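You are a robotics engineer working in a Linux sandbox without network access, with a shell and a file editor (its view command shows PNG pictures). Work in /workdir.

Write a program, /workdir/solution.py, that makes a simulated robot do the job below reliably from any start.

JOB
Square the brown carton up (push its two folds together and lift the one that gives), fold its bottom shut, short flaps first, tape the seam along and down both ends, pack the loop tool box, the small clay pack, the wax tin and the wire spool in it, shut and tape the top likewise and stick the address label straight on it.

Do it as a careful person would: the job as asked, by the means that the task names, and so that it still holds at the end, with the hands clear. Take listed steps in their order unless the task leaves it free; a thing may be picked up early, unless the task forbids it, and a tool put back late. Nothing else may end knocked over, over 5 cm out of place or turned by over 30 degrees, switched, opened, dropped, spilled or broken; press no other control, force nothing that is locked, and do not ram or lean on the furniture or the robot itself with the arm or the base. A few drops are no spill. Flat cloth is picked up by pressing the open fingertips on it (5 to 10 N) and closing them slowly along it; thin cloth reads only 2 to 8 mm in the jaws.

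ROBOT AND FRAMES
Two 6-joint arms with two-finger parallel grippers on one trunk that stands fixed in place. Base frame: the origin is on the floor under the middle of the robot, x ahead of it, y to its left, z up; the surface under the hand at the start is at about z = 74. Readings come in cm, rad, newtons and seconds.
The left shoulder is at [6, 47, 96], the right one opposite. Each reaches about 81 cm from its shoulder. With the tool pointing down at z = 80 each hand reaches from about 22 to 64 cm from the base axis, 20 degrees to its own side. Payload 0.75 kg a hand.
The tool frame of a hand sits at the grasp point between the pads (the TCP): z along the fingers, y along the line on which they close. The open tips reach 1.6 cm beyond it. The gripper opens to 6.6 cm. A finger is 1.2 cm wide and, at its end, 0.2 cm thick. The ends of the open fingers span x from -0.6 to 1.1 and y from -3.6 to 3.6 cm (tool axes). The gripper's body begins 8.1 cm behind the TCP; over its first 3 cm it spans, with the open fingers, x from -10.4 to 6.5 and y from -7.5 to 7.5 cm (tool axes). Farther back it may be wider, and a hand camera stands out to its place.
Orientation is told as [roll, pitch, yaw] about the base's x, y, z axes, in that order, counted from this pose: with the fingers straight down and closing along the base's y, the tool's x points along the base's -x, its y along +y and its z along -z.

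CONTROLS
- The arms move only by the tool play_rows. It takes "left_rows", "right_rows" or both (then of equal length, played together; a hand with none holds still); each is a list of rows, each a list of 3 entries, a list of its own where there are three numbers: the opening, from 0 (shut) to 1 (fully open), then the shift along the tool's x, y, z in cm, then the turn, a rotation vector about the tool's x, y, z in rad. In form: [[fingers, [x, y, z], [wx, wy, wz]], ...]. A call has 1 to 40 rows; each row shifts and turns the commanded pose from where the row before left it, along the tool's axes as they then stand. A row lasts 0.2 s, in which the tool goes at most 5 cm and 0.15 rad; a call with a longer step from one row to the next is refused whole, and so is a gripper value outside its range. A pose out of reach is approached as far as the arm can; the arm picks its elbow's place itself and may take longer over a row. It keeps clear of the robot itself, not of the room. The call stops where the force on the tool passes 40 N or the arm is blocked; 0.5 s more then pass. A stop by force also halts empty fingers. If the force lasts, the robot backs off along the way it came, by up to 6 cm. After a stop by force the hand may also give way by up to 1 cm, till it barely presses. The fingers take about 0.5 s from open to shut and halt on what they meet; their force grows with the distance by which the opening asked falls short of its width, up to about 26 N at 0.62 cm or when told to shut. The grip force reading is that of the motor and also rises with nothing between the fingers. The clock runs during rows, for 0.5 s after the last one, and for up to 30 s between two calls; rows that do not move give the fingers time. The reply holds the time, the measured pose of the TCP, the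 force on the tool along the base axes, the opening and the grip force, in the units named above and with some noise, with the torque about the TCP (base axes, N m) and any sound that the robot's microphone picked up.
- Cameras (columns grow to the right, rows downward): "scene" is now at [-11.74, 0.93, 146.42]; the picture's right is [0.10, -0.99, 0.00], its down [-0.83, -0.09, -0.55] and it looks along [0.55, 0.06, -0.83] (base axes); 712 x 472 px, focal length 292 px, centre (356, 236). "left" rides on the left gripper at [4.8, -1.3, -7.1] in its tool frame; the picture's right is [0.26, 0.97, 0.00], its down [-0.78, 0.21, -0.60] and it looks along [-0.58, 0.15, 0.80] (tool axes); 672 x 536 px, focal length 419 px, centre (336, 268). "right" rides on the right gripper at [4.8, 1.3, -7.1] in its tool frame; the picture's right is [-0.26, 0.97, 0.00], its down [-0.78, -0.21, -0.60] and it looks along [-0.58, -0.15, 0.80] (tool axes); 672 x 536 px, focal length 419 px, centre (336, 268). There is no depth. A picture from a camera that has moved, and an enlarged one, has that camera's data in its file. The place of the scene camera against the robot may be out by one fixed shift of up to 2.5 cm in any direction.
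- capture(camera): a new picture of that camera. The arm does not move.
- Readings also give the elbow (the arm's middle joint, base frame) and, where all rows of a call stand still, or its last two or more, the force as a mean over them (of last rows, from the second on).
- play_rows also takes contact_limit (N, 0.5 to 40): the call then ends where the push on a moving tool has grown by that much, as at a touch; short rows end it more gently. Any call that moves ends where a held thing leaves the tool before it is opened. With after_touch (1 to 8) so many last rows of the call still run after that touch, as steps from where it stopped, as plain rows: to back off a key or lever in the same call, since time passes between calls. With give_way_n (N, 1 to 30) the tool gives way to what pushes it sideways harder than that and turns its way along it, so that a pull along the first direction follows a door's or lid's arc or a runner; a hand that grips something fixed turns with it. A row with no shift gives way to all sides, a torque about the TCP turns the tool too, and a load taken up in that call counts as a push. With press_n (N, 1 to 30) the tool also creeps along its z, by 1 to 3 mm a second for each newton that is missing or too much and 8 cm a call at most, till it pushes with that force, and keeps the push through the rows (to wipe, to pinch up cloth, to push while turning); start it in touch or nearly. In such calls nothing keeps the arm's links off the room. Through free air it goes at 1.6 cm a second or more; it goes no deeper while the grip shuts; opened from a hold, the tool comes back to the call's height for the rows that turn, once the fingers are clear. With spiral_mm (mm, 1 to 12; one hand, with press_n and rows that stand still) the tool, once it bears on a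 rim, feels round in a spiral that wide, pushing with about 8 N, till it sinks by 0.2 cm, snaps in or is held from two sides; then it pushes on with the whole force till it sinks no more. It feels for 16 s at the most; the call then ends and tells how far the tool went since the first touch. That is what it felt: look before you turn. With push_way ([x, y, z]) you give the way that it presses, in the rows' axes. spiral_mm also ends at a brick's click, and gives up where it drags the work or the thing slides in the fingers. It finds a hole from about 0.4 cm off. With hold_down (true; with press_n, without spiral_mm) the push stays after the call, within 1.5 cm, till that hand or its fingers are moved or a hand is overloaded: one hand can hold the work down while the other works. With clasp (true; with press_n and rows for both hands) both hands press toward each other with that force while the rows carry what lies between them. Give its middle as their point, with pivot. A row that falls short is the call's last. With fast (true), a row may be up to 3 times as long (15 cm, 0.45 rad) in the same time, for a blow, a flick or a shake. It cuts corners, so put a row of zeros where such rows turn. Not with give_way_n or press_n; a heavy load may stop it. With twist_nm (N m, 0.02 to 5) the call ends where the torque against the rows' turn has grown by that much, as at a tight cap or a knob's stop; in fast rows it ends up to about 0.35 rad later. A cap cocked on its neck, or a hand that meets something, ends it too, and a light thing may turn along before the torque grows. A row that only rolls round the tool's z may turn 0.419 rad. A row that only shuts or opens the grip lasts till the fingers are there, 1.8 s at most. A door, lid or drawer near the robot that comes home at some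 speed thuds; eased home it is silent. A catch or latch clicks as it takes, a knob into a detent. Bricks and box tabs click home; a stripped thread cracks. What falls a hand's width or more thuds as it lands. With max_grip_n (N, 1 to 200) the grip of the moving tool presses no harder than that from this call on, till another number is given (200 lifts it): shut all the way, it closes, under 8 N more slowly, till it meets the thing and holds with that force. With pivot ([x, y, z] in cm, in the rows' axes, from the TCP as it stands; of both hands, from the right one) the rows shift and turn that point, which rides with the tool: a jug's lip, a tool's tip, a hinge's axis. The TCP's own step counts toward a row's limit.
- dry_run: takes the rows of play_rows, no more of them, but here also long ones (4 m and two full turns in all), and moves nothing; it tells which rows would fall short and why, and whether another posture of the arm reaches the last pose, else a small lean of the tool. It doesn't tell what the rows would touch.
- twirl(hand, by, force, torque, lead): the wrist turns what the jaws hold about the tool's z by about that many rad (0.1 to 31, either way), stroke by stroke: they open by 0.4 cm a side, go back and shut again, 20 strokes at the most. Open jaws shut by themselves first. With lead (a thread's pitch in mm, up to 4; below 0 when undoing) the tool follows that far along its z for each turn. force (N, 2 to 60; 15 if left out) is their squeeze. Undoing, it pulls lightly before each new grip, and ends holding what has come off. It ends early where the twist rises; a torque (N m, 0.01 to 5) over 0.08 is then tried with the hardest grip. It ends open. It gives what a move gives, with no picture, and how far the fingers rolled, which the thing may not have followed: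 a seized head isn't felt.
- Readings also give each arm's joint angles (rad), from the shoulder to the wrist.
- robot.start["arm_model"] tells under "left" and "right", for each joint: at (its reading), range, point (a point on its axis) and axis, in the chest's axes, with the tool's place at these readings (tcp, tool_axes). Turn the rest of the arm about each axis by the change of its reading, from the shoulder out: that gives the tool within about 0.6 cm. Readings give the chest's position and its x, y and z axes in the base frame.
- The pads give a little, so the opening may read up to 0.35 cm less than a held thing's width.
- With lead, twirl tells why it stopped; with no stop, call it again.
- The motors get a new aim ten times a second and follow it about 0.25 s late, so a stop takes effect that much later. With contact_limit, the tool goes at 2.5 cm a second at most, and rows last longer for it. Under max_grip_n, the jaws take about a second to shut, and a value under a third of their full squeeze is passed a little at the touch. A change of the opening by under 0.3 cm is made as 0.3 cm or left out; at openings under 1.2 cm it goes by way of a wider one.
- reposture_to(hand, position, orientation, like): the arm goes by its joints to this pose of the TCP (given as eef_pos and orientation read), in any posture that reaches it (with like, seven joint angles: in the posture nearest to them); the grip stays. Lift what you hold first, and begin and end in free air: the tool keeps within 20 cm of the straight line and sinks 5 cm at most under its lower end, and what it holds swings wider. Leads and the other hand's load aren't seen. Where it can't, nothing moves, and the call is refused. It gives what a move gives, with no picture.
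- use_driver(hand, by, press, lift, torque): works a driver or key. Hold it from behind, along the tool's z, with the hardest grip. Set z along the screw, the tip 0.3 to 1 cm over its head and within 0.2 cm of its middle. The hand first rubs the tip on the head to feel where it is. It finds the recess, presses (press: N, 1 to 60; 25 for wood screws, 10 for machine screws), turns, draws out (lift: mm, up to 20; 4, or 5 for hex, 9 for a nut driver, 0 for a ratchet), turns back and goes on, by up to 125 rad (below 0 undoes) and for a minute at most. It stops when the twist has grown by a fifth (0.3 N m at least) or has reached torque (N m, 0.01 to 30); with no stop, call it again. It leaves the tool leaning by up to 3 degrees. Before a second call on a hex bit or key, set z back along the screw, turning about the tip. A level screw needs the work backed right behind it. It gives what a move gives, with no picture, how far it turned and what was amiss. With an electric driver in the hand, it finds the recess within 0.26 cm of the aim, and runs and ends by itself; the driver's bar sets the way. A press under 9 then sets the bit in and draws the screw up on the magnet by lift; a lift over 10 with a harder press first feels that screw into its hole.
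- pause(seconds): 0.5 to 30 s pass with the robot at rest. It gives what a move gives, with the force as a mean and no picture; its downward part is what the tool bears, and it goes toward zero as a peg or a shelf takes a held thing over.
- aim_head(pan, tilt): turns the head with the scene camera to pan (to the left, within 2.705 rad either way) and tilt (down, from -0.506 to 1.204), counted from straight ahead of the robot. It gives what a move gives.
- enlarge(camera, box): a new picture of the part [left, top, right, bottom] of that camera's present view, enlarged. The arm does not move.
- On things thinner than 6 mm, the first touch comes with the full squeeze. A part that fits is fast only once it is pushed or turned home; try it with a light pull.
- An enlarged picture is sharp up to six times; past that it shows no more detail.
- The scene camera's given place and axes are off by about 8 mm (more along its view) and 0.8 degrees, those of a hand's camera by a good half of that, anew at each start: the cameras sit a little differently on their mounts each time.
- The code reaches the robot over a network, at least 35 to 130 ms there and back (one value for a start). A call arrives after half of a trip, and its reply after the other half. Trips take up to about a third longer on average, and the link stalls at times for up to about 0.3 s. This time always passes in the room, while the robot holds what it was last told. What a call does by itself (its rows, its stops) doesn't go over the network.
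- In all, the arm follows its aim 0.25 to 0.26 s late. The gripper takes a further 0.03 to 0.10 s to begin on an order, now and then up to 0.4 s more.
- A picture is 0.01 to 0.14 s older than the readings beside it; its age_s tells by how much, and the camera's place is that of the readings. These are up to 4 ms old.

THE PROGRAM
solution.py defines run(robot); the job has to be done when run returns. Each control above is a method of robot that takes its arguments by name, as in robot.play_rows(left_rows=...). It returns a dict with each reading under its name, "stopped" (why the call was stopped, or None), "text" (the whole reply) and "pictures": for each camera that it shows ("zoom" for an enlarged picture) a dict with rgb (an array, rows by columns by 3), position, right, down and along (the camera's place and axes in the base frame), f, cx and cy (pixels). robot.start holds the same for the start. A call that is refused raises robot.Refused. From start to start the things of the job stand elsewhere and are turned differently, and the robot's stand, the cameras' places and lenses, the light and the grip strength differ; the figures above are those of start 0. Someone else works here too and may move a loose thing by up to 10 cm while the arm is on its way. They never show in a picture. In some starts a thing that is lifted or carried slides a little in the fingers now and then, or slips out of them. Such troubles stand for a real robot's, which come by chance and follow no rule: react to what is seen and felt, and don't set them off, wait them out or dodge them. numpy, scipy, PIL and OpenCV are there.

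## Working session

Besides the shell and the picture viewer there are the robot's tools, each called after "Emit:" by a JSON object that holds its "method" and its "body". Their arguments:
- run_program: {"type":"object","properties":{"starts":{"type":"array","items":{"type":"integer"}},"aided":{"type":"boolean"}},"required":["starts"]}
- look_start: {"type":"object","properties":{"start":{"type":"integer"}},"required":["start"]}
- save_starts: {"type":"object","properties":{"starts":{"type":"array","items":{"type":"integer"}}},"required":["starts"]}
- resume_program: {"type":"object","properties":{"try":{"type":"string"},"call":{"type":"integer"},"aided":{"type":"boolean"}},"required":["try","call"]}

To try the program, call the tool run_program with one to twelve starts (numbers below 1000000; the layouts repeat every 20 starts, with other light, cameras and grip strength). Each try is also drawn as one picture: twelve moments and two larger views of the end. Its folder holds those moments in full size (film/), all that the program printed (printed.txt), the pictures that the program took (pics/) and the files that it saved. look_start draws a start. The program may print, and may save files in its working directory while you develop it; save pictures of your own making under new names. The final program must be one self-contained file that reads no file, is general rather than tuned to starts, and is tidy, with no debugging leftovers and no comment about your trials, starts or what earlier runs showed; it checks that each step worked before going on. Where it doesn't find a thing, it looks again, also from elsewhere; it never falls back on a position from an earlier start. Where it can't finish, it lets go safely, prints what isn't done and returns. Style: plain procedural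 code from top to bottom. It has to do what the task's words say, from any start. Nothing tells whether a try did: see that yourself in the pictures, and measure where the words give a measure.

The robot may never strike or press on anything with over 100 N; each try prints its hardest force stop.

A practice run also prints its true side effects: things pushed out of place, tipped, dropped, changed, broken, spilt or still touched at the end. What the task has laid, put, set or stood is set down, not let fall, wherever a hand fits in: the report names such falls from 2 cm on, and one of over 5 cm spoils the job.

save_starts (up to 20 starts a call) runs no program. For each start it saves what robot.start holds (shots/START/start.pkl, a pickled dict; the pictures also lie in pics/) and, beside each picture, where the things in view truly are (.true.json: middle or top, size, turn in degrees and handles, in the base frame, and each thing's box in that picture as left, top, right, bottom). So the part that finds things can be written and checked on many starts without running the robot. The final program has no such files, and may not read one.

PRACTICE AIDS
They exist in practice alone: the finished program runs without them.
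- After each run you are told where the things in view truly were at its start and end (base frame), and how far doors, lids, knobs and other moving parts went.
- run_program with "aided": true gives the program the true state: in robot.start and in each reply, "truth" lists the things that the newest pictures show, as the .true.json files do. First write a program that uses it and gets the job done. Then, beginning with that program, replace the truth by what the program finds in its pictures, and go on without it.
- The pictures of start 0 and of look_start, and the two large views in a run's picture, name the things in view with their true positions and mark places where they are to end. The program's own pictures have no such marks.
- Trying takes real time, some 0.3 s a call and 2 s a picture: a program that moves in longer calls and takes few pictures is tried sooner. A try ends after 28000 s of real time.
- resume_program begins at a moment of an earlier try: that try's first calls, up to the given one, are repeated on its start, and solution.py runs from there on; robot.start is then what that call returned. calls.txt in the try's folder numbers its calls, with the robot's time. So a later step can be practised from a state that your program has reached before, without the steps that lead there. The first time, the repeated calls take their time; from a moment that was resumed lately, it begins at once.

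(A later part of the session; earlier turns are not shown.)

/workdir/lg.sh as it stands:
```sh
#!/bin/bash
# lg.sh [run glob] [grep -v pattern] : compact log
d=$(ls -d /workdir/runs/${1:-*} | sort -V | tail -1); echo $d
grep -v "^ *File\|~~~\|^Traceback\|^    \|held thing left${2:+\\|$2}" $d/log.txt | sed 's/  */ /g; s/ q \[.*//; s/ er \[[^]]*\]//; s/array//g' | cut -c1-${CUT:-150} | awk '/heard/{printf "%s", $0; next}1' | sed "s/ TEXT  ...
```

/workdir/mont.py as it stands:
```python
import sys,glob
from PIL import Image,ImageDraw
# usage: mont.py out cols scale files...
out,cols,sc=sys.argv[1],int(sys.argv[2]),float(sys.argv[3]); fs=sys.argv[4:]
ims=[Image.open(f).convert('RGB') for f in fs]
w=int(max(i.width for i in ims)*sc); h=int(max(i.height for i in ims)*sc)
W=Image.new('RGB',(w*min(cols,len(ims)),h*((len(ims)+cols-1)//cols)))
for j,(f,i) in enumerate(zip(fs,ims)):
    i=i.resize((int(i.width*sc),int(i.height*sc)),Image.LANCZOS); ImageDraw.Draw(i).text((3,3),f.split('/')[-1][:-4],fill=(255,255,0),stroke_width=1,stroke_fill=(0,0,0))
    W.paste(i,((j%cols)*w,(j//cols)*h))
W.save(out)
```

```bash
cd /workdir; for s in 20 21 23 26 27; do ./lg.sh 108_start$s | awk '/done 6/{f=1} /done 7/{f=0} NR==1||f' | grep -v "gun 0\|^width\|^==" | head -22 | cut -c1-130; done
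```

```text
/workdir/runs/108_start20
[265] carton [ 33.6 -10.6 10.8 -2.1 53.5 48.5 100.5 93. ] 0.66 0.97 rb103
[272] carton [ 33.6 -10.6 11.6 -2.2 90. 90. 90. 90. ] 0.55 0.92 lb98 lw87 fb90 bb91 lt0 rb103 ft1 bt0
[286] tape [ -1.6 -4.5 -32. ] r [-1.8 0.3 -4.3] F [-4. -5. -3.] L [ 0. 0. 15.] w 2.17
 [287] rip, rip[287] tape wall r [ 2.3 -0.2 6.8] F [ 0. 1. -9.] L [-0. 1. 15.] w 2.19
 [289] rip[289] tape down r [2.6 0. 2. ] F [-0. -5. 7.] L [ 1. -4. 13.] w 2.19
 [290] rip [292] rip [293] rip[293] tape [ 9. 1.2 10. ] r [ 8.9 -0.1 2.2] F [ 0. -7. 10.] L [ 0. -2. 16.] w 2.17
 [301] rip [302] rip [303] rip [304] rip [305] rip[305] tape [20. 1.2 15. ] r [20. -0.1 2. ] F [ 1. -7. 10.] L [-0. -0. 16.] w 2.1
 [306] rip[306] tape [22.4 1.2 24. ] r [22.3 -0.1 1.8] F [ 1. -7. 7.] L [-0. 1. 17.] w 2.17
[310] tape [24.4 -2. 54. ] r [24.5 -0.1 -0.9] F [ 0. 3. -2.] L [-0. -1. 15.] w 2.17
 [312] rip[312] tape wall r [23.9 0.2 -5.2] F [-1. 9. -2.] L [ 1. -1. 21.] w 2.53
 [313] snap[328] carton [ 33.9 -10.8 12.1 -1.5 90. 90. 90. 90. ] 0.59 1.00 rb103
[329] note tint [3.7 3.7 3.7 3.7 3.5 3.7 3.7 3.7 3.8]
[332] note tint [2.2 2.1 2. ]
[336] note tint [3.6 3.5 3.5]
/workdir/runs/108_start21
[276] carton [ 33.4 -10.6 11.2 -0.9 51.5 51. 89.5 94.5] 0.65 0.98 rb95
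[282] carton [ 33.6 -10.6 12.3 -1.3 90. 90. 90. 90. ] 0.51 0.92 lb92 lw88 fb90 bb90 rb95 lt0 ft1 bt0
[296] tape [ -1.6 -4.5 -32. ] r [-1.9 0.2 -4.5] F [ 0. -4. -4.] L [-1. 2. 18.] w 2.19
[297] tape wall r [ 1.3 -0.3 5.2] F [ 1. 0. -9.] L [ 0. 2. 18.] w 2.39
 [299] rip[299] tape down r [-0.2 -0.5 -0.3] F [-0. -7. -3.] L [-0. 2. 18.] w 2.46
 [300] rip[300] MISHAP the roller has snagged
[300] at l tip [32.1 -4.8 91.6] e [-0.1 -0.1 -0.2] F [-1. 4. 19.] w 4.16
[300] at r tip [ 37.9 -22. 109.1] e [ 0.3 -0.5 -1.4] F [ -2. -10. -6.] w 2.58
where roll:416 < tape_seam:502
[330] carton [ 33.2 -10.5 12.7 -1.3 87.5 42. 90. 90. ] 0.56 0.99 rb95
[335] carton [ 33.5 -10.8 12.7 -2.1 90. 90. 90. 90. ] 0.52 0.92 lb90 lw88 fb90 bb90 lt0 rb95 ft1 bt1
[350] tape [ -1.6 -4.5 -32. ] r [-1.5 -0.1 -4.8] F [-1. 1. -8.] L [-0. 1. 18.] w 2.19
 [351] rip, rip[351] tape wall r [ 1.5 -0.1 5.7] F [ 1. 2. -9.] L [-0. 2. 18.] w 2.35
 [353] rip[353] tape down r [ 1.6 -0.1 0.7] F [-2. -5. 5.] L [ 1. -2. 17.] w 2.3
 [354] rip [356] rip [357] rip[357] tape [ 9. 1.2 10. ] r [8.9 0.1 1.4] F [ 1. -5. 8.] L [-0. 0. 17.] w 2.3
 [364] rip [365] rip [368] rip[368] tape [20. 1.2 15. ] r [19.3 -0. 1.3] F [-0. -6. 8.] L [ 3. -1. 16.] w 2.25
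 [369] rip[369] tape [22.4 1.2 24. ] r [21.9 -0.4 0.9] F [ 0. -6. 5.] L [ 2. -1. 16.] w 2.32
[373] tape [24.4 -2. 54. ] r [24.4 -0. -1.7] F [ 1. -6. -3.] L [ 1. -1. 15.] w 2.19
[375] tape wall r [23.5 0.3 -5.6] F [-1. 6. -1.] L [-3. 2. 18.] w 2.55
 [376] snap[391] carton [ 33.5 -10.8 12.1 -0.9 90. 90. 90. 90. ] 0.58 1.00 rb95
[392] note tint [ 3.5 3.4 3.4 3.4 3.4 3.4 3.5 3.5 -0. ]
/workdir/runs/108_start23
[310] carton [ 33.9 -10.4 9.7 -3. 56. 41.5 99.5 88.5] 0.55 0.97 rb90
[318] carton [ 34.1 -10.4 9.5 -3. 90. 90. 90. 90. ] 0.48 0.90 lb97 lw87 fb90 bb90 rb92 lt1 ft1 bt1
[333] tape [ -1.6 -4.5 -32. ] r [-1.5 0.1 -4.1] F [-4. -3. -1.] L [ 0. -2. 17.] w 2.19
 [334] rip, rip[334] tape wall r [ 2.1 -0.1 6.6] F [ 2. 1. -9.] L [ 0. -0. 18.] w 2.19
 [336] rip[336] tape down r [ 2.3 -0.1 1.6] F [-0. -4. 7.] L [ 0. -4. 16.] w 2.16
 [338] rip [339] rip [340] rip[340] tape [ 9. 1.2 10. ] r [ 8.8 -0.1 1.6] F [ 1. -5. 8.] L [ 0. -0. 18.] w 2.16
 [348] rip [349] rip [350] rip [351] rip [352] rip[352] tape [20. 1.2 15. ] r [19.9 -0. 1.6] F [-1. -7. 7.] L [-3. 1. 12.] w 2.16
 [353] rip[353] tape [22.4 1.2 24. ] r [22.4 -0.1 1.6] F [-1. -6. 6.] L [-2. 0. 14.] w 2.16
[357] tape [24.4 -2. 53. ] r [24.5 0. -1.4] F [ -1. -12. -4.] L [ 1. -1. 15.] w 2.16
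 [359] rip[359] tape wall r [23.4 0. -5. ] F [-1. 8. -2.] L [ 3. -1. 21.] w 2.48
 [360] STOP stopped in row 4 (right hand): the force on the tool passed its limit at 40 N (the readings are from after the stop); 
[360] MISHAP stopped in row 4 (right hand): the force on the tool passed its limit at 40 N (the readings are from after the stop);
[360] at l tip [38.2 -2.2 92. ] e [-0. -0.1 -0. ] F [-4. 4. 2.] w 1.7
[360] at r tip [31.8 13. 94.4] e [ -2.1 10.9 -21.3] F [ 0. -9. -3.] w 2.51
where roll_on:396 < tape_left_wall:475 < tape_seam:508
 [364] STOP stopped in row 6 (right hand): the arm was blocked; the commanded pose is now the measured one
[386] gun -0.00 [ 40.4 -50.5 4.5] None
[390] gun -0.00 [ 40.4 -50.5 4.5] None
[394] MISHAP the tape gun was not found
[394] at l tip [ 24.2 55.1 108.2] e [-0.5 0.2 -0.2] F [1. 1. 1.] w 5.0
[394] at r tip [ 24.8 -55. 108.3] e [ 0.1 0. -0.2] F [ 4. -2. 2.] w 5.0
/workdir/runs/108_start26
[273] carton [ 33.6 -10.6 9.5 -0.8 55. 50. 98. 95.5] 0.63 0.95 rb98
[279] carton [ 33.6 -10.7 9.7 -1.1 90. 90. 90. 90. ] 0.53 0.92 lb98 lw89 fb91 bb91 lt1 rb98 ft2 bt0
[295] tape [ -1.6 -4.5 -32. ] r [-1.6 0.1 -4.2] F [-3. -4. -4.] L [ 0. -1. 19.] w 2.18
 [296] rip[296] tape wall r [ 2.3 -0.1 6.6] F [ 1. -0. -8.] L [ 2. -1. 19.] w 2.18
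 [298] rip[298] tape down r [ 1.7 -0.2 1.3] F [-0. -6. 3.] L [ 2. -3. 18.] w 2.28
 [299] rip [301] rip [302] rip[302] tape [ 9. 1.2 10. ] r [9.2 0.2 1.8] F [-1. -6. 7.] L [ 2. -2. 18.] w 2.26
 [311] rip [313] rip [314] rip [315] rip[315] tape [20. 1.2 15. ] r [19.8 0. 1.8] F [-1. -7. 5.] L [ 1. -1. 15.] w 2.18
 [316] rip[316] tape [22.4 1.2 24. ] r [22.6 -0.2 1.6] F [-0. -9. 4.] L [ 2. -0. 17.] w 2.2
[320] tape [24.4 -2. 54. ] r [24.4 0.1 -1.4] F [ -1. -13. -4.] L [ 1. -1. 16.] w 2.18
[322] tape wall r [24. 0.2 -5.4] F [-0. 6. -3.] L [-2. 0. 19.] w 2.59
 [323] STOP stopped in row 4 (right hand): the force on the tool passed its limit at 40 N (the readings are from after the stop); 
 [323] snap[323] MISHAP stopped in row 4 (right hand): the force on the tool passed its limit at 40 N (the readings are from after
[323] at l tip [37.5 -2.4 92. ] e [-0.2 -0.1 -0.1] F [-3. 3. 2.] w 1.6
[323] at r tip [31.3 13.3 94.4] e [ -1.9 11.6 -21.4] F [ -0. -11. -3.] w 2.63
where roll_on:396 < tape_left_wall:475 < tape_seam:508
 [327] STOP stopped in row 6 (right hand): the arm was blocked; the commanded pose is now the measured one
[353] carton [ 39.3 -10.5 38.6 -46.9 -26. 33. 90. 90. ] 0.12 -0.31 fb91 lb98 rb98 bb91 lw89 ft1
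[356] carton [ 42.1 -43. 36.7 -1.1 83. 102. 90. 90. ] 0.54 0.99 fb91 lb98 rb98 bb91 lw89 ft1
[360] carton [ 41.6 -42.7 -33.1 0.4 42. 97. 90. 90. ] 0.05 0.54 fb91 lb98 rb98 bb91 lw89 ft1
[360] MISHAP the carton was not found
[360] at l tip [ 24.4 55. 108.4] e [-0.4 0.1 0. ] F [3. 1. 4.] w 5.0
/workdir/runs/108_start27
[300] carton [ 33.2 -10.7 10.4 -1.5 53.5 51. 102.5 102.5] 0.65 0.94 rb93
[308] carton [ 33.2 -10.8 10.4 -1.7 90. 90. 90. 90. ] 0.53 0.92 lb95 lw87 fb90 bb90 rb93 lt0 ft2 bt0
[322] tape [ -1.6 -4.5 -32. ] r [-1.5 0.1 -4.2] F [-3. -3. -3.] L [ 1. -5. 18.] w 2.2
 [323] rip, rip, rip[323] tape wall r [ 2.3 -0.1 6.8] F [ 1. 1. -9.] L [ 1. -3. 18.] w 2.2
 [325] rip[325] tape down r [ 2.5 -0. 1.6] F [-0. -4. 5.] L [ 2. -5. 16.] w 2.17
 [327] rip [328] rip [329] rip[329] tape [ 9. 1.2 10. ] r [8.9 0.1 1.7] F [ 0. -5. 7.] L [ 2. -4. 17.] w 2.17
 [339] rip [340] rip [341] rip [342] rip [343] rip[343] tape [20. 1.2 15. ] r [20.1 -0.1 1.6] F [-0. -7. 6.] L [ 1. -0. 12.] w 2.1
 [344] rip[344] tape [22.4 1.2 24. ] r [22.7 -0.1 1.5] F [ 1. -6. 6.] L [ 1. -1. 14.] w 2.17
[348] tape [24.4 -2. 54. ] r [24.6 0.1 -1.6] F [ -0. -14. -4.] L [-0. -1. 13.] w 2.17
[350] tape wall r [24.2 0.2 -6.8] F [-0. 10. -3.] L [ 2. -2. 20.] w 2.66
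 [354] snap[366] carton [ 33.2 -10.6 10.2 -1.3 90. 90. 90. 90. ] 0.59 1.00 rb93
[367] note tint [3.6 3.6 3.6 3.5 3.7 3.6 3.8 3.8 3.8]
[370] note tint [ 0.1 -0.1 -0.1]
[374] note tint [3.4 3.4 3.4]
[381] carton [ 33.2 -10.6 10.2 -1.5 84.5 90. 90. 90. ] 0.59 1.00 rb93
[389] carton [ 33.2 -10.8 10.6 -2.8 90. 90. 90. 90. ] 0.52 0.92 lb95 lw88 fb90 bb90 rb93 lt0 ft0 bt1
[404] tape [ -1.6 -4.5 -32. ] r [-1.6 0.1 -4.2] F [-2. -2. -4.] L [ 0. -2. 20.] w 2.2
 [405] rip, rip[405] tape wall r [ 2.3 -0.2 6.7] F [ 2. 2. -9.] L [-0. -2. 19.] w 2.17
 [407] rip[407] tape down r [ 2.4 -0.1 1.6] F [-1. -5. 4.] L [ 2. -2. 19.] w 2.17
 [409] rip [410] rip [411] rip[411] tape [ 9. 1.2 10. ] r [ 9. -0.1 1.7] F [ 1. -5. 7.] L [ 0. -0. 20.] w 2.17
 [419] rip [420] rip [421] rip [422] rip [423] rip[423] tape [20. 1.2 15. ] r [20.1 0. 1.7] F [ 0. -7. 6.] L [-1. -0. 15.] w 2.17
```

```bash
cd /workdir; ls runs/108_start23/o | grep mishap; ls runs/108_start26/o | grep mishap; ls runs/108_start21/o | grep mishap; python3 mont.py v/a.png 2 1.0 runs/108_start23/o/036*_mishap.jpg runs/108_start26/o/032*_mishap.jpg runs/108_start21/o/030*_mishap.jpg runs/108_start22/o/0[12]*_mishap.jpg; ./lg.sh 108_start20 | awk '/done 7/{f=1} f' | head -20
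```

```text
0213_mishap.jpg
0361_mishap.jpg
0395_mishap.jpg
0423_mishap.jpg
0324_mishap.jpg
0361_mishap.jpg
0395_mishap.jpg
0301_mishap.jpg
== done 7 tape the bottom tries 1 call 337 t 724.2
[340] note stances [87. 78.9 72.1]
[343] carton [ 33.9 -10.8 12.7 -2.2 90. 90. 90. 90. ] 0.59 1.00 rb103
[353] clasp l tip [27.6 0.7 84.6] e [ 0.4 0.4 -0.1] F [-1. 14. 3.] w 0.79
[353] clasp r tip [ 32.1 -22.2 85.7] e [ 0.6 -0. 1. ] F [ 1. -15. 12.] w 6.6
[358] note stances [67.9 63.8 64.5]
[361] carton [ 26.5 -11.1 7.8 -1.9 90. 90. 90. 90. ] 0.46 0.84 rb103
[371] clasp l tip [26.9 0.7 84. ] e [-0.2 0.4 -0.7] F [-2. 10. 2.] w 0.79
[371] clasp r tip [ 31.5 -22.2 85.3] e [ 0. -0. 0.6] F [ 1. -8. 8.] w 6.58
[376] note stances [69.8 64.4 65.5]
[379] carton [ 27.1 -11. 9.1 -1.9 90. 90. 90. 90. ] 0.48 0.88 rb102
[388] clasp l tip [27.3 0.6 84.2] e [ 0.2 0.3 -0.4] F [-2. 15. 1.] w 0.79
[388] clasp r tip [ 31.8 -22.2 85.4] e [ 0.3 -0. 0.7] F [ 2. -14. 13.] w 6.58
[393] note stances [69.8 65.6 65.4]
[396] carton [ 27.1 -11.1 8.4 -1.9 90. 90. 90. 90. ] 0.48 0.88 rb102
[407] clasp l tip [27.3 0.6 84.6] e [ 0.1 0.3 -0.1] F [-1. 12. 3.] w 0.79
[407] clasp r tip [ 31.9 -22.2 85.5] e [ 0.4 -0.1 0.8] F [ 1. -15. 11.] w 6.58
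[412] note stances [70.2 64.1 65.7]
[415] carton [ 27. -11.2 8.9 -2.6 90. 90. 90. 90. ] 0.48 0.87 rb102
[423] clasp l tip [27.4 0.6 84.2] e [ 0.3 0.3 -0.4] F [-0. 14. 2.] w 0.79
```

View /workdir/v/a.png

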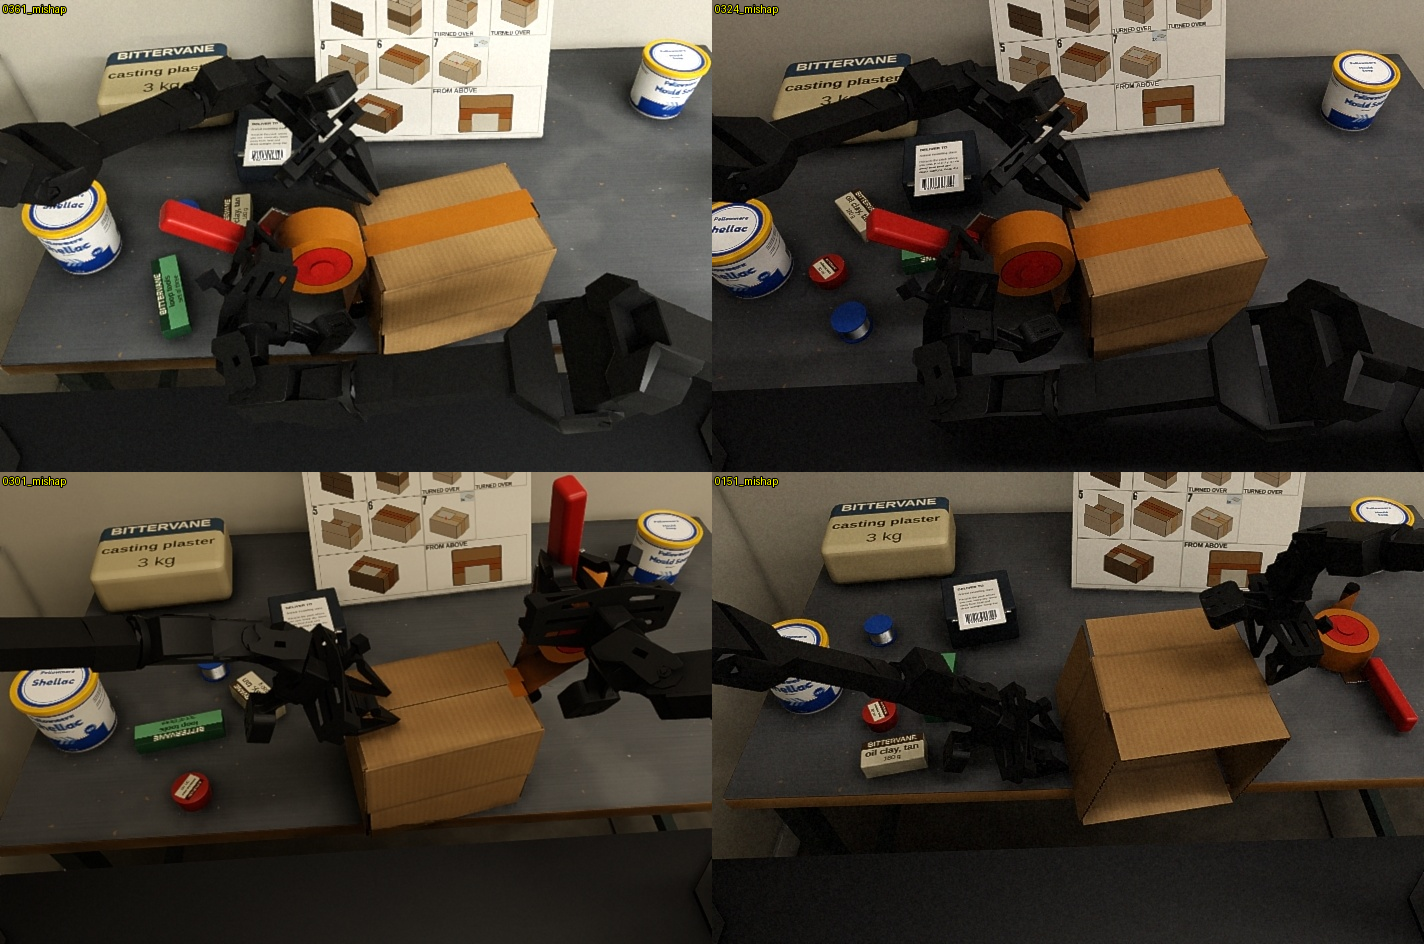

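```bash
cd /workdir; ls runs/108_start2[0-9]/o/*pic.jpg | wc -l; python3 mont.py v/a.png 4 0.55 $(ls runs/108_start27/o/*pic.jpg | head -6) $(ls runs/108_start21/o/*pic.jpg | head -4) $(ls runs/108_start20/o/*pic.jpg | head -2); for s in 22 25 28; do ./lg.sh 108_start$s | awk '/done 6/{f=1} /done 7/{f=0} NR==1||f' | grep "tape wall\|tape down\|24.4\|snap\|tint\|22.4" | sed 's/\[[0-9]*\] rip//g' | cut -c1-130; done;  ./lg.sh 108_start27 | awk '/done 6/{f=1} f' | grep "tape wall\|24.4\|snap\|tint" | tail -11 | cut -c1-120;  ./lg.sh 108_start21 | awk '/done 6/{f=1} f' | grep "tape wall\|down\|24.4\|snap\|tint" | tail -10 | cut -c1-120
```

```text
18
 , rip[393] tape wall r [ 2.2 -0.3 6.7] F [ 1. 2. -9.] L [-1. -1. 16.] w 2.17
 [395] tape down r [ 2.4 -0.3 1.7] F [-2. -5. 7.] L [ 1. -4. 15.] w 2.17
 [414] tape [22.4 1.2 24. ] r [22.5 -0. 1.5] F [ 0. -8. 6.] L [ 1. -1. 11.] w 2.17
[418] tape [24.4 -2. 50. ] r [24.6 0. -1.4] F [ -2. -12. -4.] L [-0. -0. 10.] w 2.17
 [420] tape wall r [23.5 0.2 -5.5] F [-3. -8. -3.] L [-2. 2. 15.] w 2.51
 [421] snap[436] carton [ 36.6 -11.1 10.2 -2.2 90. 90. 90. 90. ] 0.59 1.00 rb102
[437] note tint [3.6 3.7 3.5 3.6 3.5 3.7 3.9 3.7 3.7]
[440] note tint [1.8 1.8 1.7]
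[444] note tint [3.6 3.4 3.3]
 , rip[282] tape wall r [ 2.2 -0.2 6.7] F [ 1. 2. -9.] L [ 2. -2. 17.] w 2.18
 [284] tape down r [ 2.4 -0.2 1.7] F [-0. -5. 6.] L [ 2. -4. 16.] w 2.18
 [303] tape [22.4 1.2 24. ] r [22.4 -0.1 1.8] F [ 0. -8. 7.] L [-1. 0. 16.] w 2.18
[307] tape [24.4 -2. 54. ] r [24.5 0.1 -1.3] F [ -2. -11. -4.] L [-1. 1. 16.] w 2.18
 [309] tape wall r [24. 0.1 -5.3] F [-1. 7. -3.] L [-2. 2. 20.] w 2.56
 [310] snap[325] carton [ 33.1 -10.7 9.5 -0.4 90. 90. 90. 90. ] 0.63 0.99 rb104
[326] note tint [3.6 3.7 3.6 3.6 3.6 3.7 3.7 3.8 3.8]
[329] note tint [1.8 1.7 2.1]
[333] note tint [3.4 3.8 3.1]
 , rip[447] tape wall r [ 2.3 -0.2 6.4] F [ 1. 2. -10.] L [ 2. -3. 16.] w 2.17
 [449] tape down r [2.5 0. 1.6] F [-0. -5. 5.] L [ 1. -3. 17.] w 2.17
 [467] tape [22.4 1.2 24. ] r [22.3 -0. 1.4] F [ 1. -8. 6.] L [-1. 2. 14.] w 2.17
[471] tape [24.4 -2. 54. ] r [24.6 0.1 -1.7] F [-0. -8. -3.] L [-1. 0. 15.] w 2.17
 [473] tape wall r [24.1 0.3 -5.9] F [-1. -1. -2.] L [-2. 1. 19.] w 2.56
 [474] snap[489] carton [ 33.6 -10.6 10.1 -0.8 90. 90. 90. 90. ] 0.56 1.00 rb102
[490] note tint [3.6 3.5 3.5 3.5 3.5 3.5 3.6 3.6 3.7]
[493] note tint [2.7 2.6 2.7]
[497] note tint [3.7 3.9 3.7]
 [434] snap[446] carton [ 33.1 -10.6 10.2 -1.3 90. 90. 90. 90. ] 0.60 0.99 rb93
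[447] note tint [3.7 3.6 3.6 3.5 3.5 3.7 3.7 3.8 3.8]
[450] note tint [-0. -0.1 -0. ]
[454] note tint [3.5 3.4 3.4]
 [484] rip, rip[484] tape wall r [ 2.5 -0.1 6.7] F [ 0. 1. -9.] L [ 1. -2. 18.] w 2.17
[509] tape [24.4 -2. 54. ] r [24.5 0.1 -1.1] F [ 0. -6. -4.] L [-1. 1. 13.] w 2.17
[511] tape wall r [24. 0.4 -5.9] F [-1. -2. -2.] L [-3. 1. 16.] w 2.62
 [515] snap[527] carton [ 33.2 -11. 10.6 -1.7 90. 90. 90. 90. ] 0.60 0.99 rb93
[528] note tint [3.6 3.6 3.7 3.6 3.6 3.7 3.7 3.7 3.7]
[531] note tint [-0.1 -0.1 0.1]
[535] note tint [3.4 3.6 3.5]
[395] note tint [-0. -0.3 0. ]
[399] note tint [3.5 3.3 3.4]
 [427] rip, rip[427] tape wall r [1.6 0.1 5.8] F [ 1. 0. -9.] L [-1. 2. 18.] w 2.3
 [429] rip[429] tape down r [ 0.8 -0.1 0.5] F [-1. -5. 4.] L [ 1. -1. 17.] w 2.37
 [440] rip [441] rip [442] rip [443] rip [444] rip, snap[444] tape [20. 1.2 15. ] r [22.6 -0.7 -0.5] F [ 0. -5. -1.] L [
[449] tape [24.4 -2. 54. ] r [24.5 0.1 -3.3] F [ -1. -11. -4.] L [-0. 0. 15.] w 2.19
[451] tape wall r [23.9 0.2 -7.6] F [-1. -0. -2.] L [ 3. -2. 20.] w 2.6
[468] note tint [3.4 3.4 3.4 3.4 3.3 3.4 3.5 3.4 3.6]
[471] note tint [-0.1 -0.2 -0.2]
[475] note tint [3.5 3.4 3.5]
```

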